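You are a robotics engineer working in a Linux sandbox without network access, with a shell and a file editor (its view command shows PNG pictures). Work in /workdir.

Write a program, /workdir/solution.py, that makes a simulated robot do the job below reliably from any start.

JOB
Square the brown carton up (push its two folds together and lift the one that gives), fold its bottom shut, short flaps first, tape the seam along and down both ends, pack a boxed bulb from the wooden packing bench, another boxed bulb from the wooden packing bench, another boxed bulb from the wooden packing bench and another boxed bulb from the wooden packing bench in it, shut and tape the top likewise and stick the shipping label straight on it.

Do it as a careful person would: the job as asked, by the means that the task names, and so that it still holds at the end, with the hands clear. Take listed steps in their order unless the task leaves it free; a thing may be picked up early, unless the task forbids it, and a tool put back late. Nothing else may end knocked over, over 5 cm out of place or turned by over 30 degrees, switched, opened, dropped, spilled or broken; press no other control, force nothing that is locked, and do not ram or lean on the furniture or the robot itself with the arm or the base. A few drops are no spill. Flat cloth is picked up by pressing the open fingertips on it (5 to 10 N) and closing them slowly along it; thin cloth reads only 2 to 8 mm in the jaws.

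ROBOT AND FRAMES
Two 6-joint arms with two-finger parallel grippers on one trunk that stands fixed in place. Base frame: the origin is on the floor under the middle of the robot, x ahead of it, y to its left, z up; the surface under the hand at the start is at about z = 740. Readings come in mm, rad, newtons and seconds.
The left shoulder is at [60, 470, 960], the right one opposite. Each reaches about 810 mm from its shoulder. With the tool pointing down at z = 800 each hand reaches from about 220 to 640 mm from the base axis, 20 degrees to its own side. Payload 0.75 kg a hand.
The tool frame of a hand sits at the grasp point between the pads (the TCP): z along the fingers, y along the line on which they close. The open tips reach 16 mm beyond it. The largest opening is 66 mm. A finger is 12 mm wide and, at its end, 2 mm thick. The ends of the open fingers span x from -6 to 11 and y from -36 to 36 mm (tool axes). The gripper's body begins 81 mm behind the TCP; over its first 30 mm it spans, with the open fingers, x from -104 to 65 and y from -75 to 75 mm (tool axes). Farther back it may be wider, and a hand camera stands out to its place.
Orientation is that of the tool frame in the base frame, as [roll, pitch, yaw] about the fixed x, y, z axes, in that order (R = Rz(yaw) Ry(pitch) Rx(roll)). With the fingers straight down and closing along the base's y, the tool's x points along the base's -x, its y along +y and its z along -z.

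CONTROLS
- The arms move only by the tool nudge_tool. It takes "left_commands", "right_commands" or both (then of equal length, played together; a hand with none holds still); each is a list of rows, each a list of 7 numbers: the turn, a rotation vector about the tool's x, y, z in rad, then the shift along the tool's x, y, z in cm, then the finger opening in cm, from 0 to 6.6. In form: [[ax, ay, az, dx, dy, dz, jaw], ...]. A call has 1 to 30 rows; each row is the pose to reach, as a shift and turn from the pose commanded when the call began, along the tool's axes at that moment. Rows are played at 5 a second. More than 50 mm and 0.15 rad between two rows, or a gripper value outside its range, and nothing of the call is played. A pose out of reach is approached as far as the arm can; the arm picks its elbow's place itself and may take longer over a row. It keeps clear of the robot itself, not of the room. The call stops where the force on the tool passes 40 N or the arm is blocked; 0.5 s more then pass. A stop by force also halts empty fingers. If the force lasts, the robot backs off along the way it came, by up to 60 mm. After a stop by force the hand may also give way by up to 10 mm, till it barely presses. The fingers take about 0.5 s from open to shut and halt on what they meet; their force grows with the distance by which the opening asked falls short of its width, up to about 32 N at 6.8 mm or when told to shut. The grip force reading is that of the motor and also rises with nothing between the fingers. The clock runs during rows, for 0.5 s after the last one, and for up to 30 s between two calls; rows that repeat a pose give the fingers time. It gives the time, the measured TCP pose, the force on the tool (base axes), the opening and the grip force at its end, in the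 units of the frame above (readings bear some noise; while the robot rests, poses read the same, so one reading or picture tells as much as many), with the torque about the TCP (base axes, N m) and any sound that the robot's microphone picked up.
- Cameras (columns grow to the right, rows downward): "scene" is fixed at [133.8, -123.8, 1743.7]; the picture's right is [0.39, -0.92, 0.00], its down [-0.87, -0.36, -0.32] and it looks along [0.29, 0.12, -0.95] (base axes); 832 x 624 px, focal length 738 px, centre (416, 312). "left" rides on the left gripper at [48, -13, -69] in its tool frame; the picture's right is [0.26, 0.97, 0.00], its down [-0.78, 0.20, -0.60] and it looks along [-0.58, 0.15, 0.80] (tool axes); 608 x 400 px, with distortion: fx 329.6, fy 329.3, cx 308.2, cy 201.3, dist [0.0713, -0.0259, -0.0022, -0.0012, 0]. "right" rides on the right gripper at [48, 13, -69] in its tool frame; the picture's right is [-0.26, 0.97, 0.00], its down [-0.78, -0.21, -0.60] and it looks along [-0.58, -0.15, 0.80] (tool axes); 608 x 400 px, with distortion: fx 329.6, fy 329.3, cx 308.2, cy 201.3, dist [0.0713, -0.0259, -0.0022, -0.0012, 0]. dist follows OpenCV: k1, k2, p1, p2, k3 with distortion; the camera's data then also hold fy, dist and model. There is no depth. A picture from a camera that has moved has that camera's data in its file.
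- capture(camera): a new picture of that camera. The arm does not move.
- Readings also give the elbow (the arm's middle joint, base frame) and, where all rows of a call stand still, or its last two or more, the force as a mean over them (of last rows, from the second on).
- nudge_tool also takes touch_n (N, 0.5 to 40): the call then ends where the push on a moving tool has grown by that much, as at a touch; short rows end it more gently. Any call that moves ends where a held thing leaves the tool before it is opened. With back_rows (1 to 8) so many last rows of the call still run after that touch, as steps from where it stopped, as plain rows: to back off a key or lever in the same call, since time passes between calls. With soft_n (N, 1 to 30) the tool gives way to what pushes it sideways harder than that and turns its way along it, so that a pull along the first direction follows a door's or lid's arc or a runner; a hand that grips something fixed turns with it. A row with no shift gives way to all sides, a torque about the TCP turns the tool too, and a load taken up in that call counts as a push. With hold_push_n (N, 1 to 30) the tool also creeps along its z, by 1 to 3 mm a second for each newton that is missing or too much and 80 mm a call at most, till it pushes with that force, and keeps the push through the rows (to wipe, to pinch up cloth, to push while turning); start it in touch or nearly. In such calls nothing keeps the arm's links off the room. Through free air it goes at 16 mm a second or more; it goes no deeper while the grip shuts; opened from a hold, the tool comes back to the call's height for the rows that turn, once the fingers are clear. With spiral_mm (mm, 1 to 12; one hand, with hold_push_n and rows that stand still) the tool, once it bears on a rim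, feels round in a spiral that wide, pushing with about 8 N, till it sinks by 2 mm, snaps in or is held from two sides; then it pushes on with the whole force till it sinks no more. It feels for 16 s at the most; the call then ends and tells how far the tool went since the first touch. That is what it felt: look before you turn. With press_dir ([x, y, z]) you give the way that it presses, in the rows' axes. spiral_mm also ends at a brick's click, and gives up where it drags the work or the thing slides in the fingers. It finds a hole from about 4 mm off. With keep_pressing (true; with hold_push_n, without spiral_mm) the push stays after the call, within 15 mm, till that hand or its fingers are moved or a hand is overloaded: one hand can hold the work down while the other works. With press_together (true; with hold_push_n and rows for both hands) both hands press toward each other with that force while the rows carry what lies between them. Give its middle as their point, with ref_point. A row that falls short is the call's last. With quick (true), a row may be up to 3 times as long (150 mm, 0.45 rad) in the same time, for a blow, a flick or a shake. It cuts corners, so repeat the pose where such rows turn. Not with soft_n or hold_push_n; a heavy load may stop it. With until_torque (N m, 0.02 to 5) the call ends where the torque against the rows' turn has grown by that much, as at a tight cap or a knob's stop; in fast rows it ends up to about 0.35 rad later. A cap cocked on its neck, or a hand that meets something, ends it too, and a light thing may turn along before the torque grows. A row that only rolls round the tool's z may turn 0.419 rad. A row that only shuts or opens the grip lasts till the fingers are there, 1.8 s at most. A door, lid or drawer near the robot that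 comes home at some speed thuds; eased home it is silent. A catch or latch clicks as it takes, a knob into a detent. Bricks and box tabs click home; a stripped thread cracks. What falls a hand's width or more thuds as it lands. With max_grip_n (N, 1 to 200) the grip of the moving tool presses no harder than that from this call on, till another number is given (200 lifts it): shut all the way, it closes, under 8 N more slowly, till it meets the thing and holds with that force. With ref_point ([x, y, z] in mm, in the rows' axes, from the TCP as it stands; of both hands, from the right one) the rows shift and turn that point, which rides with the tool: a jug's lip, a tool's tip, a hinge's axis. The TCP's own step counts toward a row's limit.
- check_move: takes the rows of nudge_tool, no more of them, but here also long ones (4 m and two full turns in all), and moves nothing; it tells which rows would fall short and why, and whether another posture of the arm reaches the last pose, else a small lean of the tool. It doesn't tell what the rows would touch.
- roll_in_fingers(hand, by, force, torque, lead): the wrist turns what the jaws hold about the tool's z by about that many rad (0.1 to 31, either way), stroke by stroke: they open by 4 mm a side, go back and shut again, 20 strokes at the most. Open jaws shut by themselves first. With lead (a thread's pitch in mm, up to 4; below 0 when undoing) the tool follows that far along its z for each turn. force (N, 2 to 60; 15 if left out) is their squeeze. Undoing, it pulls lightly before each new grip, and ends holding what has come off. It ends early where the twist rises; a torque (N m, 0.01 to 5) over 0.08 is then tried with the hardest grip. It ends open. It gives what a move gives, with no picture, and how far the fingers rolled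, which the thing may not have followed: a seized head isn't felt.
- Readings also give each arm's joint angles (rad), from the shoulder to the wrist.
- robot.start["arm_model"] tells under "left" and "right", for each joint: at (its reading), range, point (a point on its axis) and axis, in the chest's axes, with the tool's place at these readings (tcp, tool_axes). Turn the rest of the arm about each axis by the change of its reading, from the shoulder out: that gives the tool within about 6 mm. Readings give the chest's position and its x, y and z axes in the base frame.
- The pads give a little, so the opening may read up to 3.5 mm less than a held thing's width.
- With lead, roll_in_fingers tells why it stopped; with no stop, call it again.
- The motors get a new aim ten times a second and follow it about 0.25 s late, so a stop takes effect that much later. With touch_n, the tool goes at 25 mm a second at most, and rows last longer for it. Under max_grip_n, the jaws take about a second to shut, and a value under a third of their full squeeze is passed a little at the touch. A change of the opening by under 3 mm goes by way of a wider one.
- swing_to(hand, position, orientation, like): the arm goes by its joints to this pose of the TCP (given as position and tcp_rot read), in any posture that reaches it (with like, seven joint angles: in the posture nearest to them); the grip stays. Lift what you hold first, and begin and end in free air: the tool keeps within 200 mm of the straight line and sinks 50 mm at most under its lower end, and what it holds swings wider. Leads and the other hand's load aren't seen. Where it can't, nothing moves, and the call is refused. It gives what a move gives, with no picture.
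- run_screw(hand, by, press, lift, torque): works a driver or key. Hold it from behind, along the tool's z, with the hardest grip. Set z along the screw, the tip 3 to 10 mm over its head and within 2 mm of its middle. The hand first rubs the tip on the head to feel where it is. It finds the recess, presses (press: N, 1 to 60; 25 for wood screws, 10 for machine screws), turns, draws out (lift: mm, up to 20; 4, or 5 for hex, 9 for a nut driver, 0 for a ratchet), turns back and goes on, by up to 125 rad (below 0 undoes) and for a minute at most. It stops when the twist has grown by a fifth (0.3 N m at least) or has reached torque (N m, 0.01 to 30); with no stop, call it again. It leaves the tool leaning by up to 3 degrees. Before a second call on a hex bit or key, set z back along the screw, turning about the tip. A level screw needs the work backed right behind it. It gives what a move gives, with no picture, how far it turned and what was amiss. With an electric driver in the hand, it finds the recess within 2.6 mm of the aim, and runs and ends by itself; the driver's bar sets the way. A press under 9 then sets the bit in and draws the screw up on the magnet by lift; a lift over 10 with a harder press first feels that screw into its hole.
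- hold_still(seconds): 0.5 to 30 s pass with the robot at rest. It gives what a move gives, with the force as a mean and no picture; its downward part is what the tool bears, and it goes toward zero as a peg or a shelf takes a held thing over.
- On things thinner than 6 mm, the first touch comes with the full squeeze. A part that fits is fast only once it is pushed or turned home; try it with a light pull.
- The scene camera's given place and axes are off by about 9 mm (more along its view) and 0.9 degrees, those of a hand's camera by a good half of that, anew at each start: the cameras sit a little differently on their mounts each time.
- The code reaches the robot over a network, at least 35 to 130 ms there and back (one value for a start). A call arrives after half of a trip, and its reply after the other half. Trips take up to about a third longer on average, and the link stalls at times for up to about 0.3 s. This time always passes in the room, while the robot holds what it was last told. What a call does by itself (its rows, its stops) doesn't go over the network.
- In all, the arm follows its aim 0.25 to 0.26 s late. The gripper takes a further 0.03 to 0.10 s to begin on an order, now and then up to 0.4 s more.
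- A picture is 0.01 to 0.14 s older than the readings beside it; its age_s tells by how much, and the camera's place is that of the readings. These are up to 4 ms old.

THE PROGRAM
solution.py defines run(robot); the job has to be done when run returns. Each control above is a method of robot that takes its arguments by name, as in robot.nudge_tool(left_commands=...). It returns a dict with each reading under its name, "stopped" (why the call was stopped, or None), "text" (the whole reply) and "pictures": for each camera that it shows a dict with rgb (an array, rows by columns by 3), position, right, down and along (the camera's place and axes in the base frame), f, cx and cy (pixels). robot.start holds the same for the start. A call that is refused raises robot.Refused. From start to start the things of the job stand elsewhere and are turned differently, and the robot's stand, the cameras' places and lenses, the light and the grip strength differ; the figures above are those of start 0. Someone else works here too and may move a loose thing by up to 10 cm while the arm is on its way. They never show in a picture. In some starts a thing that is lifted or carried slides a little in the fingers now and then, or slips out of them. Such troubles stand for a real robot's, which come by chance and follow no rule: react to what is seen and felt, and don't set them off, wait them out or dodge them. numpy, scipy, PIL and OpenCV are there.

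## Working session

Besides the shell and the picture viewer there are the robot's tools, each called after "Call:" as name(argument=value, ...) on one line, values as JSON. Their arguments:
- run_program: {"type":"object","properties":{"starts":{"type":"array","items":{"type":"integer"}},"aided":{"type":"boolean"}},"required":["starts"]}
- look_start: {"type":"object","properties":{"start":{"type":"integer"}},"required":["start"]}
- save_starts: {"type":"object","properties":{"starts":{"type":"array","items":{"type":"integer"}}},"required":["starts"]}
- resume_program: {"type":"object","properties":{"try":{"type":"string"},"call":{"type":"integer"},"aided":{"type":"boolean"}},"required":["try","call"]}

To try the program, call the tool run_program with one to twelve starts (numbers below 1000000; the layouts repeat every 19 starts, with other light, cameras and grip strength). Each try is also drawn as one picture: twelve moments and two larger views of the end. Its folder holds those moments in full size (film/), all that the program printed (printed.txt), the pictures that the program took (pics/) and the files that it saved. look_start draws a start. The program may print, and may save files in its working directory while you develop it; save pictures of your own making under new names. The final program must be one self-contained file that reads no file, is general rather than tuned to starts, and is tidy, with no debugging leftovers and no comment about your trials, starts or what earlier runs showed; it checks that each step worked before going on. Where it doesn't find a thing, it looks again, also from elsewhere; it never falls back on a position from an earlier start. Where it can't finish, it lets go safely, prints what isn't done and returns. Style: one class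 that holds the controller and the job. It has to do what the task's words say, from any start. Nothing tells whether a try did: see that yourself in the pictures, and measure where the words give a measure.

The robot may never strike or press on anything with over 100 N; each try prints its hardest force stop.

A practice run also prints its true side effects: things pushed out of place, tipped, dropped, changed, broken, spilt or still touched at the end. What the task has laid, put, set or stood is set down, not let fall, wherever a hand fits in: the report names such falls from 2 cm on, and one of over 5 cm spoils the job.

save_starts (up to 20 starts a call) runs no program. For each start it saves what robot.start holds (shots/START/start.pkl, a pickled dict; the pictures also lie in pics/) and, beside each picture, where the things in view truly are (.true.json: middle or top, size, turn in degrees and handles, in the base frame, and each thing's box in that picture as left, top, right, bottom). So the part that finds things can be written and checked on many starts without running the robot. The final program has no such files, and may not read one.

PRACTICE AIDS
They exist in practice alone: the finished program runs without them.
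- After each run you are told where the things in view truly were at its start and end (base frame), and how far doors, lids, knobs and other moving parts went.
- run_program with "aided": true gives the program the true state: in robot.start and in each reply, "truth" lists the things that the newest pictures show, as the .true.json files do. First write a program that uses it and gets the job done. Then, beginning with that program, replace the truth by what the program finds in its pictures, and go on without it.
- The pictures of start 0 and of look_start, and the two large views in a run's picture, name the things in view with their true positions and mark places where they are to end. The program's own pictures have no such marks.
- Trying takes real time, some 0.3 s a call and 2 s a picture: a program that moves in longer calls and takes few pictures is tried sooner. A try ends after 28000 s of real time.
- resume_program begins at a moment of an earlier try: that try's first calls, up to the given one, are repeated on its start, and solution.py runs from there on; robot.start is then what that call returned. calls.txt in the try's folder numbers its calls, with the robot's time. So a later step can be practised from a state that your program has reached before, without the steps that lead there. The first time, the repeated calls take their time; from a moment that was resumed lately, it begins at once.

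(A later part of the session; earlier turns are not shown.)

```bash
cd /workdir/src; cat g_label.py g_main.py z_run.py; cat h.py
```

```text
    # ------------------------------------------------------------------ the label

    def on_label(self, label, along=0, up=0, jaw=None):
        """The left hand's goal with the label's near end between its fingertips."""
        R = turn(Z, self.label_twist) @ aim(X * cos(LABEL_PITCH) - Z * sin(LABEL_PITCH), Y)
        return goal(label @ tips_at([LABEL_PINCH - LABEL[0] + along, 0, up], R), jaw=jaw)

    def take_label(self):
        """Lift the label's free end with one finger, pinch it and peel it off the feeder."""
        if self.again:
            self.label = pose_of(self.find([thing(label_shape, self.label)], ["left"]))
        for self.label_twist in (0, -8, -16):
            if solve("left", self.on_label(self.label, 5)[0], 0.12) is not None:
                break
        self.swing({"left": self.on_label(self.label, -45, 50)[0]}, OPEN)
        self.label = self.confirm(thing(label_shape, self.label, KNOWN), "left")
        self.move("left", self.on_label(self.label, -25, jaw=30), self.on_label(self.label), speed=50)
        self.move("left", self.on_label(self.label, 0, 2, 14), self.on_label(self.label, 2, 12, 8), speed=15)
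        self.grip("left", 0)
        self.move("left", self.on_label(self.label, 12, 52), speed=30)
        self.move("left", self.on_label(self.label, 5, 130), speed=70)
        self.has_label = True
        self.move("left", shifted(self.aimed("left"), [420 - self.aimed("left")[0, 3], 0, 30]), speed=120)

    def label_spot(self):
        """On one long flap, overlapping the tape and reading along it."""
        return self.carton @ flat(LABEL_ACROSS, 0, TOP, -90)

    def stick_label(self):
        """Lay the label on a flap, far end first; hold it there while the fingers leave; press it on."""
        def pressing(x, y, up=0, force=0):
            return self.on_top(LABEL_ACROSS + x, y, 200, -1, up, force)

        def press(x, y):
            self.move("right", pressing(x, y, 14), speed=90)
            self.press_down("right", partial(pressing, x, y), 12)

        label = self.label_spot()
        self.swing({"left": self.on_label(label, 30, 125)[0], "right": pressing(-120, -90, 60)[0]})
        self.unmoved()
        self.move("left", self.on_label(label, 31, 80), speed=60)
        self.move("left", self.on_label(label, 30, 68), speed=15)
        self.move("left", *[self.on_label(label, 100 * (1 - cos(a)) + 2, 100 * sin(a)) for a in (35, 25, 15, 8)], speed=25)
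        press(0, -19)
        self.has_label = False
        self.grip("left", 14)
        self.move("left", self.on_label(label, -25, 22), speed=20)
        self.move("left", self.on_label(label, -70, 70), speed=80)
        self.park("left")
        spots = (0, -19), (22, -14), (22, 20), (-26, 12), (-26, -22), (0, 17)
        for last, spot in zip(spots, spots[1:]):
            self.move("right", pressing(*last, 14), speed=60)
            press(*spot)
        self.move("right", pressing(*spots[-1], 70), speed=80)

    def put_label_on(self):
        if not self.has_label:
            self.take_label()
        self.stick_label()

    def label_shows(self):
        """Whether the newest pictures show the label lying straight on the carton."""
        label = self.locate(thing(partial(label_shape, BROWN), shifted(self.label_spot(), Z)), self.pictures)
        return label.fit > 0.6 and np.less(apart(pose_of(label), self.label_spot()), (25, 0.17)).all()

    # ------------------------------------------------------------------ getting clear

    def draw_back(self, hand, height=1050):
        """Take a hand back along its fingers, then up, as far as it reaches."""
        way = [self.aimed(hand)]
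        for step in [5 * Z - 15 * way[0][:3, 2]] * 2 + [20 * Z] * 20:
            if way[-1][2, 3] < height and solve(hand, shifted(way[-1], step), 0.05) is not None:
                way.append(shifted(way[-1], step))
        self.move(hand, *way, speed=100)

    def return_bulb(self):
        if self.taken_from is not None and self.opening("left") > 42:
            self.draw_back("left", 1000)
            self.set_down(self.taken_from)

    def return_gun(self):
        if self.load["right"] is not None and self.opening("right") > 14:
            if np.linalg.norm((self.aimed("right") - self.carton)[:2, 3]) < 300:
                self.draw_back("right", 1150)
            self.put_gun_back()

    def let_go(self, hand):
        self.load[hand] = self.taken_from = None
        if hand == "right" or not self.has_label:
            self.grip(hand, OPEN)
        self.draw_back(hand)

    def retreat(self):
        """Put back what the hands hold and get them clear, as far as that goes."""
        for part in (partial(self.synchronise, "left"), self.return_bulb, partial(self.let_go, "left"),
                     partial(self.synchronise, "right"), self.return_gun, partial(self.let_go, "right"), self.park):
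            try:
                part()
            except (Mishap, self.robot.Refused) as mishap:
                print("Getting clear:", mishap)

    # ------------------------------------------------------------------ the job

    def bring(self, where):
        """Move the carton to the place for a step, unless it is about there."""
        for attempt in range(2):
            if self.folds is None:
                now, spot, go = self.blank, self.blank_spot(), self.drag_blank
            else:
                now, spot = self.carton, where(self.carton[2, 3] - BENCH) @ pose(R=self.carton_level())
                go = partial(self.shift_carton, spot)
            if np.less(apart(now, spot), (35, 0.2) if self.folds is None else (18, 0.09)).all():
                return
            self.doubts = [self.carton_thing()]
            go()
            self.see_carton()

    def see_carton(self):
        self.find_carton(*self.doubts)
        self.doubts = []

    def work(self, where, act, done):
        """Do a step on the carton at its place, and see whether it worked."""
        if self.doubts:
            self.see_carton()
            if done():
                return
        if where and not self.has_label:
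            self.bring(where)
        self.doubts = [self.carton_thing()]
        act()
        self.see_carton()
        if not done():
            raise Mishap("the pictures show that it did not work")

    def turn_upright(self):
        """Take the carton's taped side as its bottom from here on."""
        self.carton, self.folds = self.carton @ pose(R=turn(Y, 180)), np.array([0.0, 90, 0, 0, 0, 0])

    def steps(self):
        """The job as a list of what is to be done and how."""
        def step(what, where, act, done):
            return what, partial(self.work, where, act, done)

        def roll(what, where, above, up):
            return step(what, where, partial(self.roll_carton, HALF[2] + FLAP, above), lambda: self.carton[:3, 2] @ up > 0.7)

        def close(side):
            fold, work = f"fold the {side} shut", self.work_spot
            return [step(fold, work, partial(self.crease_flap, -1), lambda: self.folds[2] > 18 and min(self.folds[4:]) > 35),
                    step(fold, work, partial(self.crease_flap, 1), lambda: self.folds[3] > 18),
                    step(fold, work, self.press_flaps, lambda: min(self.folds[2:]) > 38),
                    step(f"tape the {side}", self.station, self.tape, lambda: min(self.folds[2:]) == 90 and self.tape_shows())]

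        quarters = (-1, 1), (-1, -1), (1, 1), (1, -1)
        return [("find the things", self.survey),
                *[("move the bulbs out of the way", partial(self.clear_bulb, index)) for index in range(4)],
                step("square the carton up", self.blank_spot, self.square, lambda: self.folds is not None),
                roll("stand the carton on end", None, HALF[2] + FLAP, Z),
                *close("bottom"),
                roll("turn the carton over", self.work_spot, TOP, X),
                roll("turn the carton over", self.work_spot, TOP, -Z),
                ("turn the carton over", self.turn_upright),
                step("open the top", self.work_spot, self.spread_flaps, lambda: max(self.folds[2:4]) < -8),
                *[step(f"pack bulb {index + 1}", self.work_spot, partial(self.pack_bulb, index, *quarter),
                       lambda index=index: index not in self.bulbs) for index, quarter in enumerate(quarters)],
                *close("top"),
                ("put the tape gun back", self.tidy_gun),
                step("stick the label on", self.station, self.put_label_on, self.label_shows)]

    def attempt(self, what, step):
        """Do a step; after a mishap get clear and try again. Tell whether it is done."""
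        for attempt in range(TRIES):
            self.again = attempt > 0
            try:
                step()
                return True
            except (Mishap, self.robot.Refused) as mishap:
                print(f"Trying to {what}: {mishap}")
                self.retreat()
        return False

    def run(self):
        steps = self.steps()
        for number, (what, step) in enumerate(steps):
            if not self.attempt(what, step):
                print("Not done:", "; ".join(dict.fromkeys(what for what, _ in steps[number:])))
                return
        print("The carton is packed, taped and labelled.")


def run(robot):
    Packer(robot).run()

# ======================= development harness =======================
from scipy.optimize import least_squares
import pickle, os, sys, traceback, glob
np.set_printoptions(precision=2,suppress=True,linewidth=200)
MOCK=os.getcwd().startswith('/tmp/mock')
_log=sys.stdout if MOCK else open('log.txt','w')
def say(*a): print(*a,file=_log,flush=True)
def f0(v): return '['+' '.join(str(int(round(float(x)))) for x in v)+']'
def hand_points(j):
    P=[]
    for z in (16,0,-25,-50,-80):
        for s in (1,-1):
            for x in (-6,min(6+(16-z)*.34,30)): P.append([x,s*(j/2+2+min((16-z)*.42,25)),z])
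    P+=[[x,y,z] for x in (-35,35) for y in (-75,-35,0,35,75) for z in (-81,-105)]
    P+=[[x,y,z] for x in (-104,-70) for y in (-25,25) for z in (-95,-135)]+[[65,y,z] for y in (-30,30) for z in (-69,-120)]
    P+=[[35*cos(a),35*sin(a),z] for a in range(0,360,60) for z in (-150,-200,-235)]
    return np.array(P)
def boxdist(T,half,P):
    d=np.abs(place(inverse(T),P))-half
    return (np.linalg.norm(np.maximum(d,0),axis=1)+np.minimum(d.max(1),0)).min()
class Dev(Packer):
    QUIET=True; WATCH=('brown carton','shipping label')
    def __init__(s,robot):
        if RESUME and not MOCK:
            s.robot=robot; s.reply=robot.start
        else: super().__init__(robot); s.number=0
        s.truth={}; s.shown={}; s.states={}; s.tr=[]; s.note(robot.start)
        if RESUME and not MOCK:
            S=min((pickle.load(open(f,'rb')) for f in glob.glob(f'/workdir/runs/{RESUME}*/states.pkl')),key=lambda S:min(abs(k-s.reply['time'])+np.linalg.norm(pickle.loads(v).get('sent',{}).get('left',np.eye(4))[:3,3]-s.reply['left_position'])/100 for k,v in S.items())); s.states={k:v for k,v in S.items() if k<=s.reply['time']+.35}
            say('resume',s.reply['time'],max(s.states)); s.__dict__.update(pickle.loads(s.states[max(s.states)])); s.doubts=[]; s.__dict__.setdefault('gun_home',None); s.__dict__.setdefault('has_label',False); s.__dict__.setdefault('handle_seen',None)
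    def keep(s):
        s.states[round(s.reply['time'],1)]=pickle.dumps({k:v for k,v in s.__dict__.items() if k not in('robot','reply','states','shown','tr','pictures','doubts','handle_seen') and not callable(v) and k[0]!='_'})
        pickle.dump(s.states,open('states.pkl','wb'))
    def note(s,r):
        s.tr=r.get('truth',[])
        for t in s.tr:
            if t['name']=='boxed bulb': s.tb=getattr(s,'tb',[])[-11:]+[t]
            if t['name']!='boxed bulb': s.truth[t['name'].replace('brown carton ','')]=t
    def show(s):
        o=[]
        for t in s.tr:
            n=t['name'].replace('brown carton ','')
            if 'now' in t: o.append(f"{''.join(w[0] for w in n.split())}={t['now']:.0f}")
            elif n in s.WATCH: o.append(f"{n.split()[-1]}{f0(t['centre'])}y{t['yaw']:.0f}t{t['tilt']}")
        key=lambda x:x.split('=')[0].split('[')[0]; o=[x.replace('=-0','=0') for x in sorted(o)]
        new=[x for x in o if s.shown.get(key(x))!=x and key(x) not in('rw','bw')]; s.shown.update({key(x):x for x in o})
        if new and not MOCK: say('   T:',' '.join(new))
    def obstacles(s):
        e=getattr(s,'near_edge',205)+35
        o={'plat':(pose([0,0,800]),[160,420,90])}
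        if hasattr(s,'label'):
            o['feeder']=(s.label@pose([14,0,-38]),[72,60,38]); o['leaflet']=(pose([e+305+50+5,-190+s.dy,873],turn(Y,19.7)),[5,210,143])
            fn=[f.name for f in traceback.extract_stack()]
            if 'swing' in fn or 'square' in fn or 'carry' in fn:
                for k,b in s.bulbs.items(): o[f'bulb{k}']=(b,BULB)
                if s.load['right'] is None: o['roll']=(s.gun0@pose([-101,60,0]),[50,50,29]); o['handle']=(s.gun0@pose([-231,34,0]),[64,11,14])
            if ('swing' in fn or 'take_gun' in fn or 'put_gun_back' in fn) and s.folds is not None: o['carton']=(s.carton,[82,122,58 if s.folds[2]>=90 else 100 if s.folds[2]>45 else 136])
        return o
    def play(s,steps,**kw):
        for h in steps[0]:
            for i,st in enumerate(steps):
                if solve(h,st[h][0]) is None: say('UNREACHABLE',h,i,len(steps),f0(st[h][0][:3,3]),st[h][0][:3,2],'wrist',np.linalg.norm(place(st[h][0],-200*Z)-[60,470*SIDE[h],960]).round()); break
        if MOCK:
            o=[]
            for h in steps[0]:
                Q=np.array([solve(h,st[h][0]) for st in steps if solve(h,st[h][0]) is not None]).reshape(-1,6)
                if len(Q) and (np.abs(np.diff(Q,axis=0)).max(initial=0)>.5 or (Q-JOINT_LOW).min()<.06 or (JOINT_HIGH-Q).min()<.06 or Q[:,4].min()<.15 or Q[:,2].min()<.45): o.append(f'{h} joints {Q.min(0)} {Q.max(0)}')
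                P=np.vstack([place(st[h][0],hand_points(st[h][2] if st[h][2] is not None else s.jaw[h])) for st in steps])
                if s.load[h] is not None: P=np.vstack([P]+[place(st[h][0]@inverse(s.held),GUNP) for st in steps])
                if s.load[h] is not None and s.load[h][0]>3:
                    lo=min(place(st[h][0]@inverse(s.held),GUNP)[:,2].min() for st in steps)-BENCH
                    if lo<18: o.append(f'gun low {lo:.0f}')
                if h=='left' and s.has_label and 'swing' in [f.name for f in traceback.extract_stack()]: P=np.vstack([P]+[place(st[h][0],[[-38,0,115],[38,0,115]]) for st in steps])
                for n,(T,half) in s.obstacles().items():
                    d=boxdist(T,np.array(half),P)
                    if d<10: o.append(f'{h} {n} {d:.0f}')
            if len(steps[0])==2 or True:
                d=min(np.linalg.norm(place(st.get('left',s.target['left'])[0],hand_points(66))[:,None]-place(st.get('right',s.target['right'])[0],hand_points(66)),axis=2).min() for st in steps)
                if d<35: o.append(f'hands {d:.0f}')
            if o: say('  !',s.where(),'; '.join(o))
        return super().play(steps,**kw)
    def where(s):
        st=[f for f in traceback.extract_stack() if f.name not in('play','follow','move','together','send','swing','where','watch','look','find','find_carton','see_carton','confirm','unmoved','grip','<module>','run','_run_code')]
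        return f'{st[-1].name}:{st[-1].lineno}' if st else ''
    def send(s,rows,options):
        ok=super().send(rows,options); L=s.reply
        if not MOCK and not (s.QUIET and ok):
            say(f"t{L['time']:.1f} {s.where()} "+' | '.join(f"{h[0]} {f0(s.tool(h)[:3,3])} e{f0(s.tool(h)[:3,3]-s.aimed(h)[:3,3])} F{f0(L[h+'_ft_force'])} j{L[h+'_opening']}" for h in rows[0]))
        if L['stopped']: say('   STOP',L['stopped'][:160])
        for l in L['text'].split('\n'):
            if l and l!=L["stopped"] and not l.startswith(('left_','right_','time','chest','left joints allow','right joints allow','stops so far','heard: rip')): say('   >>',l[:200])
        return ok
    def capture(s,camera):
        r=s.robot.capture(camera=camera); s.note(r); s.show(); return s.picture_from(camera,r['pictures'][camera])
    def look(s,*c): return [] if MOCK else super().look(*c)
    def press_down(s,hand,*a):
        super().press_down(hand,*a)
        if not MOCK and hand=='left': say('   hold',f0(s.miss(hand)),'z',round(s.tool(hand)[2,3]-s.carton[2,3],1),'F',f0(s.reply[hand+'_ft_force']))
    def grip(s,hand,jaw,force=200):
        o=super().grip(hand,jaw,force)
        if not MOCK and jaw==0: say('   grip',hand,o,s.reply[hand+'_gripper_force'])
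        return 20 if MOCK and hand=='right' else o
    def survey(s):
        if not MOCK:
            t0=time.process_time(); super().survey(); say('  bench',round(s.near_edge),round(s.left_end),'blank',xyy(s.blank),'label',xyy(s.label),*[xyy(b) for b in s.bulbs.values()],'cpu',round(time.process_time()-t0))
            return say('  ',*[f0(s.error[c]*([1e3]*6+[1]*3+[1e3]*3)) for c in CAMERAS])
        k=int(os.environ.get('K',10))
        L={}; exec(open('/workdir/dev/layouts.py').read().replace("__name__=='__main__'","0"),L); o,b=L['things'](k)
        lw=o.get('left wall',o.get('back wall')); yaw=np.degrees(np.arctan2(-lw['axis'][1],-lw['axis'][0]))
        s.blank=flat(*lw['centre'][:2],740,yaw)@pose([0,-120 if 'left wall' in o else 80,0])
        s.bulbs=dict(enumerate(sorted([flat(*t['centre'],t['yaw']) for t in b],key=lambda T:-T[1,3]))); t=o['shipping label']; s.label=flat(*t['centre'],t['yaw']+90)
        dx,dy=SHIFT.get(k,(0,0)); s.near_edge=205+dx; s.left_end=390+dy; s.dy=dy
        g=[float(v) for v in os.environ.get('G','424,-548,5').split(',')]; s.gun0=flat(g[0]+dx,g[1]+dy,769,g[2])@pose([142,-51,0])
        for h in HANDS: s.synchronise(h)
        s.park()
    def calibrate(s,*a):
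        th=super().calibrate(*a); say('  fits',f0([t.fit*100 for t in th])); return th
    def find(s,items,hands=HANDS,**k):
        if not MOCK: return super().find(items,hands,**k)
        s.watch(items[0].guess[:3,3],hands); return items[0]
    def locate(s,item,pictures):
        g=item.guess; super().locate(item,pictures)
        say('   locate',getattr(item.shape,'__name__','stuck')[:6],xyy(pose_of(item)),'z',round(item.guess[2,3]),'d',f0(pose_of(item)[:2,3]-g[:2,3]),f0(item.more+item.change[6:]),'fit',round(item.fit,2),int(item.count)); return item
    def confirm(s,item,hand,*a):
        if MOCK: return item.guess
        g=item.guess; s._all=[]
        try: return super().confirm(item,hand,*a)
        finally:
            item=max(s._all,key=lambda e:e.fit-apart(g,e.guess)[0]/400)
            say('   confirm',item.shape.__name__[:5],xyy(pose_of(item)),'d',(pose_of(item)-g)[:2,3].round(1),round(wrap(yaw_of(pose_of(item))-yaw_of(g)),1),'fit',round(item.fit,2),int(item.count),'tint',round(colour_share(s._pic,item),2),f0([e.fit*100 for e in s._all]))
    def adjust(s,things,*a,**k): super().adjust(things,*a,**k); s._fit=things[0].fit; s._pic=a[0][0]; s._all=getattr(s,'_all',[])[-2:]+[things[0]]
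    def see_handle(s): s._seen=np.ones(1,bool) if MOCK else super().see_handle(); return s._seen
    def gun_has_slid(s):
        if MOCK: return False
        r=super().gun_has_slid(); a,b=s._seen,s.handle_seen
        if b is not None: say('   handle',s.where(),round((a&b).sum()/max((a|b).sum(),1),2),a.sum(),b.sum())
        return r
    def unmoved(s):
        if not MOCK: super().unmoved()
    def likeliest(s,item,pictures):
        if len(pictures)==1:
            n=s.search(item,pictures,(20,20),range(-6,7,2))[0]; f=s.search(item,pictures,(120,120),range(-39,40,3))[0]
            say('   hover',s.where(),round(n[0]),f0((n[1]-item.guess)[:2,3]),'far',round(f[0]),f0((f[1]-item.guess)[:2,3]))
        return super().likeliest(item,pictures)
    def find_gun(s):
        if MOCK:
            for eye in ((320,-500,1100),(410,-600,1080),(250,-620,1050)): s.swing({'right':viewpoint('right',np.array(eye),np.array([450,-530,BENCH]))},OPEN)
            return s.gun0
        G=super().find_gun(); t=s.truth.get('red tape gun'); say('   gun',xyy(G),xyy(flat(*t['centre'],t['yaw'])@pose([142,-51,0])) if t else ''); return G
    def measure_gun(s):
        if MOCK: s.held=gun_grasp(float(os.environ.get('H',70))); return 1
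        fit=super().measure_gun(); say('   gun in hand',fit,round(s._fit,2),'hang',round(s.hang(),1),'at',place(s.held,9*Z).round(1))
        if s.truth:
            s.capture('left'); H,x=s.true_gun(); say('     true',x[:3].round(1),place(H,9*Z).round(1),'roller err',(inverse(s.held)-inverse(H))[:3,3].round(1))
        return fit
    def tape_shows(s):
        r=MOCK or super().tape_shows(); say('   tape shows',r); return r
    def move(s,hand,*g,**k):
        super().move(hand,*g,**k)
        if not MOCK and k.get('speed')==15 and hand=='right':
            w=(s.aimed('right')@pose(R=turn(Y,0))@inverse(s.held))[:3,3]; m=(place(s.tool('right')@inverse(s.aimed('right')),w)-w)@s.carton[:3,:3]
            o=''
            if s.truth:
                s.capture('scene'); H,x=s.true_gun(); G=inverse(s.carton)@s.tool('right')@inverse(H); o=f'true roller {f0(G[:3,3])} hang,pry {f0(x[:2])}'
            say('   feel',m.round(1),'along',place(s.held,9*Z)[0].round(1),o)
    def pick_bulb(s,*a): s._hold=super().pick_bulb(*a); return s._hold
    def release_bulb(s,jaw):
        if s.truth and not MOCK and hasattr(s,'_hold'):
            s.note(s.robot.capture(camera='left')); B=s.tool('left')@inverse(s._hold); t=min((t for t in s.tr if t['name']=='boxed bulb'),key=lambda t:np.linalg.norm(t['centre']-B[:3,3]),default=None)
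            if t: say('   held bulb',f0(place(inverse(B),t['centre'])),'tilt',t.get('tilt'),'miss',f0(s.miss('left')))
        super().release_bulb(jaw)
    def label_shows(s): return MOCK or super().label_shows()
    def retreat(s):
        say('RETREAT',traceback.format_exc().strip().split('\n')[-1],[f'{f.name}:{f.lineno}' for f in traceback.extract_tb(sys.exc_info()[2])][2:]); s.retreats=getattr(s,'retreats',0)+1
        if s.retreats>MAXRETREAT: raise SystemError('too many retreats')
        super().retreat()
    def true_gun(s):
        t=s.truth['red tape gun']; T=s.tool('right')
        mk=lambda x:pose(x[3:],turn(X,x[2])@turn(Z,x[1])@gun_grasp(x[0])[:3,:3])
        def f(x):
            G=T@inverse(mk(x))
            return np.r_[place(G,[-142,51,0])-t['centre'],place(G,HANDLE)-t['handles'][0],np.degrees(np.arccos(G[2,2]))-t['tilt'],x[2]*.3,(x[4]-33)*.2]
        r=least_squares(f,[70,0,0,-220,34,0])
        return mk(r.x),r.x
    def run(s):
        steps=s.steps()
        for s.number in range(s.number,min(len(steps),UNTIL+1)):
            what,step=steps[s.number]; s.keep(); say('==',s.number,what,round(s.reply['time'],1))
            if not s.attempt(what,step): return say('FAILED',what)
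        s.number+=1; s.keep(); say('== end',round(s.reply['time'],1))
import time
def xyy(T): return '('+' '.join(f'{v:.0f}' for v in (*T[:2,3],yaw_of(T)))+')'
RESUME=None; UNTIL=99; MAXRETREAT=2
SHIFT={10:(0,100),1:(50,-50),5:(50,50),14:(50,50),8:(50,50),13:(50,50),3:(50,50),11:(50,50),2:(50,-50),6:(50,-50),16:(50,-50),17:(50,0),12:(50,0),9:(50,0)}
GUNP=np.array([[-101+53*cos(a),60.5+53*sin(a),z] for a in range(0,360,30) for z in (-28,28)]+[[x,y,z] for x in (11,-60) for y in (-11,11) for z in (-28,28)])
HANDLE=np.array([-236,34,0])
def go(s): s.run()
def run(robot):
    s=Dev(robot)
    try: go(s)
    except Exception as e: say('ABORT',repr(e)); say('' if isinstance(e,SystemError) else traceback.format_exc()[-900:]); print('ABORT',repr(e))
```

```bash
cd /workdir; cat src/a_shapes.py; cat /tmp/w1.py; cat dev/sm.py; cat dev/m.py
```

```text
# ---------------------------------------------------------------------- what the things look like
# A shape is a list of parallelograms, whose sides show as edges and which hide what lies behind
# them, and a list of spots, each a point and the colour that it has.

def sheet(x0, x1, y0, y1, z=0):
    return np.array([[x0, y0, z], [x1, y0, z], [x1, y1, z], [x0, y1, z]], float)


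def lines(*points):
    return [np.array([a, b, b, a], float) for a, b in zip(points, points[1:])]


def circle(x, y, z, radius):
    return lines(*[[x + radius * cos(a), y + radius * sin(a), z] for a in range(0, 361, 20 if radius > 20 else 45)])


def block(half, middle=(0, 0, 0)):
    return [np.roll(sheet(-1, 1, -1, 1, side), axis, 1) * half + middle for axis in range(3) for side in (-1, 1)]


def spots(colour, xs, ys, z):
    return [(x, y, z, colour) for x in xs for y in ys]


def bench_shape():
    return lines([0, -800, 0], [0, 0, 0], [400, 0, 0]), spots(BROWN, (10, 20), range(-300, 0, 29), 0)


def blank_shape():
    half = (lines([0, 200.5, 5], [55, 200.5, 5]) + lines([57, 197, 7], [132, 197, 7])
            + lines([132.5, 195, 9], [132.5, 43, 11], [57, 43, 11.5])
            + lines([57, 37, 12.5], [136.5, 37, 12.5], [136.5, -197, 12], [57, -197, 12])
            + lines([55, -201.5, 10], [0, -201.5, 10]))
    return half + [quad * [-1, 1, 1] for quad in half], spots(BROWN, (-125, -60, 60, 125), range(-185, 186, 74), 10)


def carton_shape(shear, bottom, *top):
    """The walls and flaps. top tells how far the near, far, right and left flaps are folded in."""
    quads = []
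    for (axis, side), folded in zip(product((0, 1), (-1, 1)), top):
        out, along = side * np.eye(3)[axis], np.eye(3)[1 - axis]
        middle, crease = out * (HALF[axis] + CARD / 2), HALF[2] - 4 * axis
        quads.append(middle + sheet(-1, 1, -1, 1) @ [along * (HALF[1 - axis] + 1), Z * crease, out])
        for up, angle in ((Z, folded), (-Z, bottom)):
            reach = FLAP * (up * cos(angle) - out * sin(angle))
            hinge = middle + up * (crease + CARD / 2 * sin(angle)) - out * CARD / 2 * sin(angle)
            quads.append(hinge + sheet(-1, 1, 0, 1) @ [along * (HALF[1 - axis] - 3), reach, out])
    return np.array(quads) @ [[cos(shear), sin(shear), 0], Y, Z], []


def bulb_shape():
    around = spots(BROWN, (-52, 52), (-16, 0, 16), -24) + spots(BROWN, range(-36, 37, 24), (-31, 31), -24)
    return block(BULB - 0.3), around + spots(WHITE, range(-18, 19, 9), range(-20, 21, 10), 24)


def standing_bulb_shape():
    around = [(44, y, z, BROWN) for y, z in product((-31, -10, 10, 31), repeat=2) if 31 in (abs(y), abs(z))]
    return block(BULB - 0.3), around + [(-44, y, z, WHITE) for y, z in product(range(-18, 19, 9), repeat=2)]


def label_shape(ground=DARK):
    around = spots(ground, range(-25, 66, 15), (-48, 48), -2) + spots(ground, (67,), (-30, -10, 10, 30), -2)
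    return [sheet(-57, 57, -38, 38)], around + spots(WHITE, range(-50, 51, 20), (-33, -11, 11, 33), 0)


def gun_shape():
    roll = circle(-104.5, 60.7, 24.3, 54.3) + circle(-104.5, 60.7, 25, 38.3) + circle(0, 0, 25, 10.5)
    red = spots(RED, (-124, -104, -84), (40, 60, 80), 26) + spots(RED, range(-285, -170, 12), (34,), 15)
    return roll + block([64.5, 9.7, 14.4], [-228.5, 34, 0]), red


def overturned_gun_shape():
    colours = spots(RED, range(-285, -195, 12), (34,), -15) + spots(WHITE, range(-170, -79, 18), (25, 55), -29)
    return lines(*GUN_PLATE) + block([47, 9.7, 14.4], [-246, 34, 0]), colours


def standing_gun_shape():
    roll = circle(-104.5, 60.7, 24.3, 54.3) + block([8, 8, 25])
    return roll + overturned_gun_shape()[0], spots(RED, range(-285, -195, 12), (24, 44), 0)


def gun_thing(T, spread=FLAT):
    return thing((standing_gun_shape, gun_shape, overturned_gun_shape)[round(T[2, 2])], T, spread)


def held_gun_shape(*grasp):
    """The gun in the tool's frame."""
    T = inverse(gun_grasp(*grasp))
    quads, red = map(np.array, gun_shape())
    return place(T, quads), np.c_[place(T, red[:, :3]), red[:, 3]]


def thing(shape, T, spread=FLAT, more=()):
    """A shape at about this pose. spread tells how far off that may be, and its further measures."""
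    return SimpleNamespace(shape=shape, guess=T, more=np.array(more, float), spread=np.array(spread, float),
                           change=np.zeros(len(spread)))


def on_end(bulb):
    return bulb[2, 0] < -0.5


def bulb_thing(T, spread=FLAT):
    return thing(standing_bulb_shape if on_end(T) else bulb_shape, T, spread)


def pose_of(thing, change=None):
    change = thing.change if change is None else change
    return pose(thing.guess[:3, 3] + change[:3], from_rotvec(change[3:6]) @ thing.guess[:3, :3])


def outline(thing, change=None):
    """A thing's parallelograms and spots in the base frame."""
    change = thing.change if change is None else change
    quads, colours = thing.shape(*thing.more + change[6:])
    T, colours = pose_of(thing, change), np.reshape(colours, (-1, 4))
    return place(T, quads), np.c_[place(T, colours[:, :3]), colours[:, 3]]


def edge_samples(quads, spacing):
    """Points along all sides, each as the numbers of two corners and its share of the way between."""
    corners = quads.reshape(-1, 3)
    first = np.arange(len(corners))
    second = first - first % 4 + (first + 1) % 4
    once = np.unique(np.round(corners[first] + corners[second], 1), axis=0, return_index=True)[1]
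    counts = np.round(np.linalg.norm(corners[first] - corners[second], axis=1)[once] / spacing + 0.3).astype(int)
    shares = np.concatenate([(np.arange(count) + 0.5) / max(count, 1) for count in counts])
    return np.repeat(first[once], counts), np.repeat(second[once], counts), shares[:, None]


def unhidden(points, eye, quads):
    """Which points have none of the parallelograms between themselves and the eye."""
    sides = quads[:, [1, 3]] - quads[:, :1]
    normals = np.cross(sides[:, 0], sides[:, 1])
    solid = np.linalg.norm(normals, axis=1) > 1
    sides, origins, normals = sides[solid], quads[solid, 0], normals[solid]
    normals /= np.linalg.norm(normals, axis=1)[:, None]
    height, eye_height = ((points[:, None] - origins) * normals).sum(2), ((eye - origins) * normals).sum(1)
    share = height / (height - eye_height + 1e-9)
    hits = points[:, None] + share[..., None] * (eye - points)[:, None] - origins
    inside = (np.abs(np.einsum("pqi,qij->pqj", hits, np.linalg.pinv(sides)) - 0.5) < 0.5).all(2)
    return ~(inside & (height * np.sign(eye_height) < -1.5)).any(1)


# ---------------------------------------------------------------------- pictures

def given_pose(data):
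    return pose(data["position"], aim(data["along"], np.array(data["right"])))


def develop(picture):
    """Work out where a picture has edges of each direction, and each colour."""
    tone = cv2.GaussianBlur(picture.rgb.astype(np.float32), (0, 0), 0.9)
    across, down = (cv2.Sobel(tone, cv2.CV_32F, k, 1 - k) / 8 / (tone + 30) for k in (1, 0))
    layers = []
    for angle in np.arange(DIRECTIONS) * 180 / DIRECTIONS:
        c, s = np.float32(cos(angle)), np.float32(sin(angle))
        edge = np.linalg.norm(across * c + down * s, axis=2) - 1.5 * np.linalg.norm(down * c - across * s, axis=2)
        edge = cv2.dilate(np.clip(edge / CLEAR_EDGE, 0, 1) * picture.free, np.ones((3, 3)))
        layers.append(cv2.GaussianBlur(edge, (0, 0), 1.2) - cv2.blur(edge, (21, 21)))
    red, green, blue = np.moveaxis(tone + 1, 2, 0)
    light = np.percentile(red[picture.free], 75)
    colours = ((blue > 0.66 * red) & (red > 0.75 * light),
               (blue < 0.66 * red) & (green > 0.6 * red) & (red > 40),
               (green < 0.62 * red) & (blue > 0.7 * green) & (red > 60),
               (red < 0.55 * light) & (blue > 0.9 * red))
    layers += [cv2.blur(colour.astype(np.float32), (3, 3)) - 0.5 for colour in colours]
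    picture.tone, picture.layers = tone, (np.array(layers) * picture.free * 100).astype(np.int8)
    return picture


def pixels(picture, points):
    """Where points, given in the camera's frame, appear in the picture."""
    return points[..., :2] / np.maximum(points[..., 2:], 1) * picture.focus + picture.centre


def read(picture, image, at, *layer):
    """The image's values at these pixels. Its rim stands for all that lies outside."""
    column, row = (np.clip(at[..., k] + 0.5, 0, picture.free.shape[1 - k] - 1).astype(int) for k in (0, 1))
    return image[(*layer, row, column)]


def in_view(picture, quads, blinds, spacing):
    """The points along the edges, whether the picture can show them, and the way across each edge."""
    first, second, share = edge_samples(quads, spacing)
    corners = quads.reshape(-1, 3)
    points = corners[first] * (1 - share) + corners[second] * share
    seen = place(inverse(picture.pose), [points, points + 0.01 * (corners[second] - corners[first])])
    along = np.diff(pixels(picture, seen), axis=0)[0] + 1e-9
    across = along[:, ::-1] * [1, -1] / np.linalg.norm(along, axis=1)[:, None]
    shown = unhidden(points, picture.pose[:3, 3], blinds) & (seen[0, :, 2] > 40)
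    return (first[shown], second[shown], share[shown]), points[shown], across[shown]


def agreement(picture, outlines, moves):
    """How well the picture shows the outlines after each of these moves, and of how many points."""
    quads, colours = (np.vstack(part) for part in zip(*outlines))
    _, points, across = in_view(picture, quads, quads, 12)
    colours = colours[unhidden(colours[:, :3], picture.pose[:3, 3], quads)]
    direction = np.round(np.arctan2(across[:, 1], across[:, 0]) / np.pi * DIRECTIONS) % DIRECTIONS
    layer = np.r_[direction, colours[:, 3]].astype(int)
    points = np.vstack([np.r_[points, colours[:, :3]].T, np.ones(len(layer))]).astype(np.float32)
    views = (inverse(picture.pose) @ moves)[:, :3].astype(np.float32)
    return np.concatenate([read(picture, picture.layers, pixels(picture, (some @ points).transpose(0, 2, 1)), layer).sum(1)
                           for some in np.array_split(views, len(views) // 500 + 1)]) / 100


def squares(rows, misses, weights):
    """These rows' part in the normal equations of a weighted least-squares fit."""
    return (rows.T * weights ** 2) @ np.c_[rows, misses]


def colour_share(picture, item):
    """What share of a thing's spots has the right colour in the picture."""
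    quads, colours = outline(item)
    colours = colours[unhidden(colours[:, :3], picture.pose[:3, 3], quads)]
    at = pixels(picture, place(inverse(picture.pose), colours[:, :3]))
    matches = read(picture, picture.layers, at, colours[:, 3].astype(int)) > 0
    return matches.sum() / max(read(picture, picture.free, at).sum(), 1)


def nearest_edges(picture, at, across, width):
    """For each pixel, how far across the likeliest edge lies, and how clear it is (0 to 1)."""
    steps = np.arange(-width - 2, width + 3)
    strip = steps[:, None, None] * across[:, None, None] + [[-2], [0], [2]] * (across[:, ::-1] * [1, -1])[:, None, None]
    grid = (at[:, None, None] + strip).reshape(len(at), -1, 2).astype(np.float32)
    profile = cv2.remap(picture.tone, grid, None, cv2.INTER_LINEAR).reshape(len(at), -1, 3, 3).mean(2)
    slope = np.linalg.norm((profile[:, 2:] - profile[:, :-2]) / (profile.mean(1, keepdims=True) + 30), axis=2) / 2
    before, here, after = slope[:, :-2], slope[:, 1:-1], slope[:, 2:]
    clear = np.clip(here / CLEAR_EDGE - 0.2, 0, 1) * (here >= before) * (here > after)
    clear *= read(picture, picture.free, grid[:, 7:-6:3])
    best = np.arange(len(at)), np.argmax(clear * here ** 0.3 * np.exp(-(steps[2:-2] / width) ** 2), axis=1)
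    peak = steps[2:-2] + np.clip((after - before) / (2 * (2 * here - before - after) + 1e-9), -0.5, 0.5)
    return peak[best], clear[best]


exec(open('/workdir/dev/v.py').read())
def state(run,t=1e9):
    S=pickle.load(open(f'/workdir/runs/{run}/states.pkl','rb')); s=Packer(SimpleNamespace(start=pickle.load(open(f'/workdir/shots/10/start.pkl','rb'))))
    s.__dict__.update(pickle.loads(S[max(k for k in S if k<=t)])); return s
def pic(s,run,n): return develop(filepic(s,glob.glob(f'/workdir/runs/{run}/pics/{n:03d}_*.png')[0]))
def nums(R,c): return [int(os.path.basename(f)[:3]) for f in sorted(glob.glob(f'/workdir/runs/{R}/pics/*{c}.png'))]
import sys,glob,re
# anomalies of a run
for d in sorted(glob.glob(f'/workdir/runs/{sys.argv[1]}_*')):
    if len(sys.argv)>2 and d.split('start')[1] not in sys.argv[2:]: continue
    L=open(d+'/log.txt').read().split('\n'); print('#',d.split('/')[-1]); step=''; first=True
    for l in L:
        if l.startswith('=='):
            step=l.split()[1]; first=True
            if 'end' in l.split()[1]: print(l)
            continue
        m=re.search(r'fit ([\d.]+)',l); bad=False
        if l.startswith(('RETREAT','FAILED','ABORT')) or 'STOP' in l or '>>' in l and l.strip()!='>> heard: snap' or 'fits' in l or 'shows False' in l or 'hand False' in l or 'UNREACH' in l or re.match(r't\d',l): bad=True
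        if l.startswith('   confirm') and (float(m[1])<.78 or float(l.split()[-1])<.78): bad=True
        if l.startswith('   locate'):
            if first and float(m[1])<.64: bad=True
            first=False
        else: first=True
        if l.startswith('   hover'):
            w=l.replace('[',' ').replace(']',' ').split()
            if float(w[6])>float(w[2])+2: bad=True
        if bad: print(' ',step,l.strip().replace('<run_path>.Mishap: ','')[:170])
#!/usr/bin/env python3
import sys,glob,os
from PIL import Image, ImageDraw
# m.py run cols scale crop|- ids... (ids: number, 'all', 'scene', 'left', 'right', or a file name in the run)
run,cols,sc,crop=sys.argv[1],int(sys.argv[2]),float(sys.argv[3]),sys.argv[4]
d=sorted(glob.glob(f'/workdir/runs/{run}*'))[0] if run!='last' else sorted(glob.glob('/workdir/runs/*'))[-1]
if os.path.exists('/tmp/m.png'): os.remove('/tmp/m.png')
fs=[]
for i in sys.argv[5:]:
    if i.isdigit(): fs+=glob.glob(f'{d}/pics/{int(i):03d}_*.png')
    elif i=='all': fs+=sorted(glob.glob(f'{d}/pics/*.png'))
    elif i in('scene','left','right'): fs+=sorted(glob.glob(f'{d}/pics/*{i}.png'))
    else: fs+=sorted(glob.glob(f'{d}/{i}'))
ims=[]
for f in fs:
    im=Image.open(f).convert('RGB')
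    if f.endswith(('_left.png','_right.png')): im=im.rotate(180)
    elif crop!='-': im=im.crop(tuple(int(x) for x in crop.split(',')))
    im=im.resize((int(im.width*sc),int(im.height*sc)),Image.LANCZOS)
    ImageDraw.Draw(im).text((3,3),f.split('/')[-1],fill=(255,255,0)); ims.append(im)
w=max(i.width for i in ims); h=max(i.height for i in ims)
W=Image.new('RGB',(w*min(cols,len(ims)),h*((len(ims)+cols-1)//cols)))
for j,im in enumerate(ims): W.paste(im,((j%cols)*w,(j//cols)*h))
W.save('/tmp/m.png'); print(W.size)
```

```bash
cd /workdir; python3 dev/sm.py 088; cat runs/089_start7/log.txt | cut -c1-200 | head -70
```

```text
# 088_start0
  0 fits [98 100 100 95 96 94 94]
resume 520.1 520.1
   T: bbf=51 carton[303 18 876]y-90t90 fbf=51 label[562 112 815]y-93t0 lbf=87 ltf=0 lw=90 rbf=87 rtf=0
   hover likeliest:1816 84 [0 0] far 84 [0 0]
   T: bbf=50 carton[311 -273 876]y-44t90 fbf=50 ftf=1
   locate carton (361 -213 46) z 876 d [1 2] [0 0 48 48 90 86] fit 0.85 1412
   locate carton (312 -78 -6) z 876 d [-68 -94] [-2 0 18 79 82 81] fit 0.35 1413
LOOSE 14
   gun (630 -591 -3) (638 -588 -2)
   confirm gun_s (630 -591 -3) d [ 0.3 -0. ] -0.0 fit 0.83 84 tint 1.0 [83 83 83]
   grip right 22.2 12.5
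    arc3 hang,pry,roll [29.3 -0.6  0.1] [-226.5   32.5  -18.5] tilt 30 nose z 26 miss [-2 -2 -4] j 22.1 12.1
    arc5 hang,pry,roll [51.6 -0.6 -0.1] [-223.9   32.7  -22.4] tilt 52 nose z 20 miss [0 -1 -1] j 21.9 13.6
    arc6 hang,pry,roll [54.5 -0.7  0.4] [-223.5   32.8  -23.1] tilt 55 nose z 30 miss [-3 -3 -4] j 21.9 13.7
    arc7 hang,pry,roll [54.4 -0.6 -0.1] [-223.8   32.6  -23.1] tilt 55 nose z 49 miss [-2 -4 -1] j 21.9 12.8
   grip right 21.8 19.5
    firm hang,pry,roll [54.2 -0.1 -0.3] [-223.8   32.   -22.7] tilt 55 nose z 49 miss [-1 -3 -1] j 21.8 19.5
    lift hang,pry,roll [54.  -0.6  0.5] [-223.7   32.7  -22.9] tilt 54 nose z 75 miss [-1 -2 -5] j 21.8 19.8
    near hang,pry,roll [54.  -0.7 -0.3] [-223.3   33.4  -21.7] tilt 54 nose z 79 miss [-1 0 -2] j 21.8 19.3
    shown hang,pry,roll [54.3 -0.   0.3] [-218.6   37.3  -11.8] tilt 76 nose z 59 miss [1 -2 0] j 21.8 19.8
   grip right 21.9 13.2
LOOSE 9
   gun (633 -585 -1) (640 -583 -1)
   confirm gun_s (633 -585 -1) d [-0.1 -0.2] -0.1 fit 0.8 84 tint 1.0 [80 76 77]
   grip right 22.6 6.7
    arc3 hang,pry,roll [31.4 -0.6  0.3] [-226.3   31.7  -17.4] tilt 32 nose z 20 miss [-2 -1 -2] j 23.0 8.4
    arc5 hang,pry,roll [52.2 -0.3  1.1] [-224.4   32.2  -20.5] tilt 52 nose z 18 miss [-1 0 -1] j 22.7 7.2
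    arc6 hang,pry,roll [62.   0.2  0.5] [-223.6   32.6  -20.8] tilt 62 nose z 17 miss [-1 -2 0] j 22.4 6.3
    arc7 hang,pry,roll [71.6  0.   0.6] [-222.4   32.1  -21.9] tilt 72 nose z 14 miss [-1 -2 0] j 22.6 6.3
   grip right 22.1 21.9
    firm hang,pry,roll [72.   0.1  0.7] [-222.4   31.8  -21.7] tilt 72 nose z 14 miss [0 -3 0] j 22.1 21.9
    lift hang,pry,roll [71.6 -0.   0.9] [-223.    32.1  -21.5] tilt 71 nose z 45 miss [1 -2 1] j 22.1 21.9
    near hang,pry,roll [72.2 -0.1 -0.1] [-222.1   32.5  -21.8] tilt 72 nose z 42 miss [1 -2 -3] j 22.1 21.9
    shown hang,pry,roll [71.4  0.2  0.9] [-220.8   36.5   -9.9] tilt 93 nose z 47 miss [0 -2 -1] j 22.1 21.7
   grip right 22.1 14.4
LOOSE 6
   gun (637 -578 1) (644 -576 1)
   confirm gun_s (637 -578 1) d [-0.  -0.2] -0.1 fit 0.74 85 tint 1.0 [74 74 74]
   grip right 22.2 5.2
    arc3 hang,pry,roll [31.7 -0.7  0.4] [-229.    32.1  -17.3] tilt 32 nose z 19 miss [1 1 -2] j 23.0 7.2
    arc5 hang,pry,roll [51.3 -0.2  1. ] [-228.    32.2  -19.3] tilt 51 nose z 19 miss [-2 0 1] j 22.9 6.9
    arc6 hang,pry,roll [61.  -0.5  0.5] [-226.3   32.3  -21.3] tilt 61 nose z 16 miss [-1 -1 0] j 22.6 6.8
    arc7 hang,pry,roll [70.8  1.6  0.3] [-226.1   31.3  -21.3] tilt 71 nose z 14 miss [1 -1 0] j 22.9 6.4
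   grip right 22.4 21.5
    firm hang,pry,roll [71.   1.4  0.8] [-226.1   31.5  -21.5] tilt 71 nose z 14 miss [1 -1 1] j 22.4 21.5
    lift hang,pry,roll [79.6 -0.7  0.8] [-224.9   33.2  -22.1] tilt 79 nose z 32 miss [2 -1 2] j 21.8 20.0
    near hang,pry,roll [80.1 -0.6 -0.2] [-224.8   32.9  -21.2] tilt 80 nose z 30 miss [3 -1 -2] j 21.8 20.1
    shown hang,pry,roll [79.4 -0.4  0.1] [-225.2   37.1  -10.2] tilt 101 nose z 44 miss [1 -2 -1] j 21.8 19.8
   grip right 21.9 13.4Traceback (most recent call last):
  File "/workdir/dev/sm.py", line 13, in <module>
    if l.startswith('   confirm') and (float(m[1])<.78 or float(l.split()[-1])<.78): bad=True
                                                          ~~~~~^^^^^^^^^^^^^^^
ValueError: could not convert string to float: '73]'
```

```bash
cd /workdir; sed -i 's/float(l.split()\[-1\])<.78/float(re.search(r"tint ([\\d.]+)",l)[1])<.78/' dev/sm.py; python3 dev/sm.py 088; for d in runs/085_* runs/088_*; do echo -n "$d: "; grep -E "gun in hand|^== (10|22|23) " $d/log.txt | awk '{if($1=="==") printf "| "; else printf "%s%s ", ($4=="True"?"":"F"), $7}'; echo; done
```

```text
# 088_start0
  0 fits [98 100 100 95 96 94 94]
  10 RETREAT the tape gun hangs askew in the fingers ['tape:1478', 'fetch_gun:1364', 'settle_gun:1358']
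  15 RETREAT the bulb is not in the fingers ['pack_bulb:1058', 'pick_bulb:1839', 'pick_bulb:1009', 'check_bulb:1016']
  22 RETREAT the tape gun hangs askew in the fingers ['tape:1478', 'fetch_gun:1364', 'settle_gun:1358']
== end 1733.7
# 088_start11
  0 fits [98 100 80 94 95 97 95]
  10 RETREAT the tape gun has slid in the fingers ['tape:1480', 'run_tape:1427']
  10 RETREAT the tape gun hangs askew in the fingers ['tape:1478', 'fetch_gun:1364', 'settle_gun:1358']
  10 confirm gun_s (645 -529 23) d [1.3 0. ] 0.1 fit 0.72 58 tint 1.0 [72 66 66]
  10 RETREAT the tape gun hangs askew in the fingers ['tape:1478', 'fetch_gun:1364', 'settle_gun:1358']
  10 RETREAT the tape gun hangs askew in the fingers ['tape:1478', 'fetch_gun:1364', 'settle_gun:1358']
  10 RETREAT the tape gun has slid in the fingers ['tape:1480', 'run_tape:1427']
  10 FAILED tape the bottom
# 088_start13
  0 fits [97 100 90 96 98 94 95]
== end 1433.0
# 088_start15
  0 fits [98 100 99 96 96 94 94]
  4 confirm bulb_ (459 55 123) d [ 13.1 -15. ] 5.5 fit 0.47 17 tint 0.07 [35 47 45]
  4 RETREAT it is not where it was ['set_aside:1041', 'pick_bulb:1839', 'pick_bulb:1004', 'confirm:1800', 'confirm:843']
  10 >> heard: snap, rip
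  10 tape shows False
  10 RETREAT the pictures show that it did not work []
  10 RETREAT the tape gun hangs askew in the fingers ['tape:1478', 'fetch_gun:1364', 'settle_gun:1358']
  10 tape shows False
  10 RETREAT the tape gun hangs askew in the fingers ['tape:1478', 'fetch_gun:1364', 'settle_gun:1358']
  10 tape shows False
  10 RETREAT the tape gun hangs askew in the fingers ['tape:1478', 'fetch_gun:1364', 'settle_gun:1358']
  10 tape shows False
  10 RETREAT the tape gun hangs askew in the fingers ['tape:1478', 'fetch_gun:1364', 'settle_gun:1358']
  10 FAILED tape the bottom
# 088_start2
  0 fits [98 100 95 94 97 96 97]
  10 RETREAT the tape gun hangs askew in the fingers ['tape:1478', 'fetch_gun:1364', 'settle_gun:1358']
  22 >> heard: snap, rip, snap
== end 1584.9
# 088_start25
  0 fits [97 100 79 97 95 97 96]
  5 t224.5 drag_blank:1100 r [380 -269 770] e[-10 -138 3] F[4 2 2] j66.1
  5 STOP stopped in row 4 (right hand): the force on the tool passed its limit at 40 N (the readings are from after the stop); the commanded pose is now the measured one
  5 RETREAT the arm was stopped ['bring:1598', 'drag_blank:1100', 'move:1832', 'move:609', 'follow:606', 'play:1754', 'play:582']
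  5 locate blank_ (370 -152 6) z 740 d [-20 -21] [] fit 0.37 603
  10 RETREAT the tape gun hangs askew in the fingers ['tape:1478', 'fetch_gun:1364', 'settle_gun:1358']
  10 RETREAT the tape gun hangs askew in the fingers ['tape:1478', 'fetch_gun:1364', 'settle_gun:1358']
  10 RETREAT the tape gun hangs askew in the fingers ['tape:1478', 'fetch_gun:1364', 'settle_gun:1358']
  10 RETREAT the tape gun hangs askew in the fingers ['tape:1478', 'fetch_gun:1364', 'settle_gun:1358']
== end 2100.7
# 088_start4
  0 fits [98 100 100 96 98 94 94]
  22 >> heard: snap, rip, snap
== end 1412.6
# 088_start7
  0 fits [99 100 96 95 92 97 96]
  5 t250.1 square:1127 l [361 93 755] e[1 -2 2] F[0 0 0] j0.0 | r [347 -335 756] e[-1 -13 0] F[2 0 -1] j0.0
  5 STOP stopped in row 9 (right hand): the force on the tool passed its limit at 40 N (the readings are from after the stop); the commanded pose is now the measured one
  5 RETREAT the arm was stopped ['square:1127', 'together:613', 'follow:606', 'play:1754', 'play:582']
  10 RETREAT the tape gun hangs askew in the fingers ['tape:1478', 'fetch_gun:1364', 'settle_gun:1358']
  10 gun in hand False 0.59 hang 68.0 at [-218.   34.  -11.]
  10 RETREAT the tape gun hangs askew in the fingers ['tape:1478', 'fetch_gun:1364', 'settle_gun:1358']
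  10 RETREAT the tape gun hangs askew in the fingers ['tape:1478', 'fetch_gun:1364', 'settle_gun:1358']
  10 RETREAT the tape gun hangs askew in the fingers ['tape:1478', 'fetch_gun:1364', 'settle_gun:1358']
  10 RETREAT the tape gun hangs askew in the fingers ['tape:1478', 'fetch_gun:1364', 'settle_gun:1358']
  10 FAILED tape the bottom
# 088_start8
  0 fits [97 91 85 95 95 95 94]
  4 RETREAT the bulb is not in the fingers ['set_aside:1041', 'pick_bulb:1839', 'pick_bulb:1009', 'check_bulb:1016']
  4 t240.7 set_down:1027 l [297 381 803] e[2 1 10] F[1 -2 5] j47.2
  4 STOP stopped in row 3 (left hand): the force on the tool passed its limit at 40 N (the readings are from after the stop); the commanded pose is now the measured one
  4 RETREAT the arm was stopped ['set_aside:1042', 'set_down:1027', 'move:1832', 'move:609', 'follow:606', 'play:1754', 'play:582']
  22 >> heard: snap, rip, rip, rip
  22 tape shows False
  22 RETREAT the pictures show that it did not work []
== end 1675.5
# 088_start9
  0 fits [98 100 96 97 96 97 98]
  4 confirm bulb_ (517 331 92) d [ 5.7 -5.4] 1.6 fit 0.56 25 tint 1.0 [56 46 46]
  4 RETREAT it is not where it was ['set_aside:1044', 'confirm:1800', 'confirm:843']
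  17 confirm bulb_ (440 322 91) d [  3.3 -16.7] 0.2 fit 0.52 21 tint 0.65 [39 35 52]
  17 RETREAT it is not where it was ['pack_bulb:1058', 'pick_bulb:1839', 'pick_bulb:1004', 'confirm:1800', 'confirm:843']
  22 tape shows False
  22 RETREAT the pictures show that it did not work []
== end 1714.8
runs/085_start1: | 74.8 | 75.6 | 
runs/085_start11: 
runs/085_start12: | 72.6 | 73.0 71.2 | 
runs/085_start13: 
runs/085_start16: | 71.8 | 72.3 | 
runs/085_start2: | 
runs/085_start25: 
runs/085_start4: 
runs/085_start7: 
runs/085_start9: | 74.9 
runs/088_start0: | 56.1 56.6 56.9 57.1 57.5 58.0 70.8 | 58.6 58.9 87.4 60.7 100.0 54.0 96.8 67.3 72.1 | 
runs/088_start11: | 74.2 74.2 54.4 54.4 54.8 54.9 55.1 55.1 55.8 56.1 56.6 56.6 57.1 57.5 55.8 55.5 55.7 56.1 56.5 56.7 74.9 75.2 
runs/088_start13: | 72.3 79.8 70.3 | 72.3 | 
runs/088_start15: | 71.7 77.2 72.0 57.7 58.0 58.3 58.6 58.9 59.5 53.5 53.6 53.6 53.8 53.9 53.9 53.2 53.1 53.4 53.5 53.6 53.7 53.6 53.9 53.7 54.0 54.0 54.2 
runs/088_start2: | 57.4 57.8 58.2 58.6 58.8 59.2 66.3 | 70.8 | 
runs/088_start25: | 55.2 54.8 55.2 55.2 55.6 55.5 54.9 54.6 55.2 54.9 55.4 55.2 54.2 53.9 54.3 54.2 54.5 54.6 56.7 56.7 57.2 57.3 57.8 58.2 57.3 57.4 58.0 58.0 71.3 80.4 72.7 | 70.0 76.8 | 
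runs/088_start4: | 71.1 79.6 73.0 | 79.0 76.8 | 
runs/088_start7: | 53.0 53.9 54.2 54.5 54.7 55.0 F68.0 51.6 52.5 52.4 52.8 53.1 52.2 52.8 53.1 53.2 53.3 53.4 51.3 52.3 52.7 53.0 53.1 53.2 48.8 51.6 52.0 52.2 52.4 52.4 
runs/088_start8: | 84.9 68.9 77.2 72.2 | 69.3 81.4 70.5 | 
runs/088_start9: | 73.8 | 73.6 72.5 | 
```

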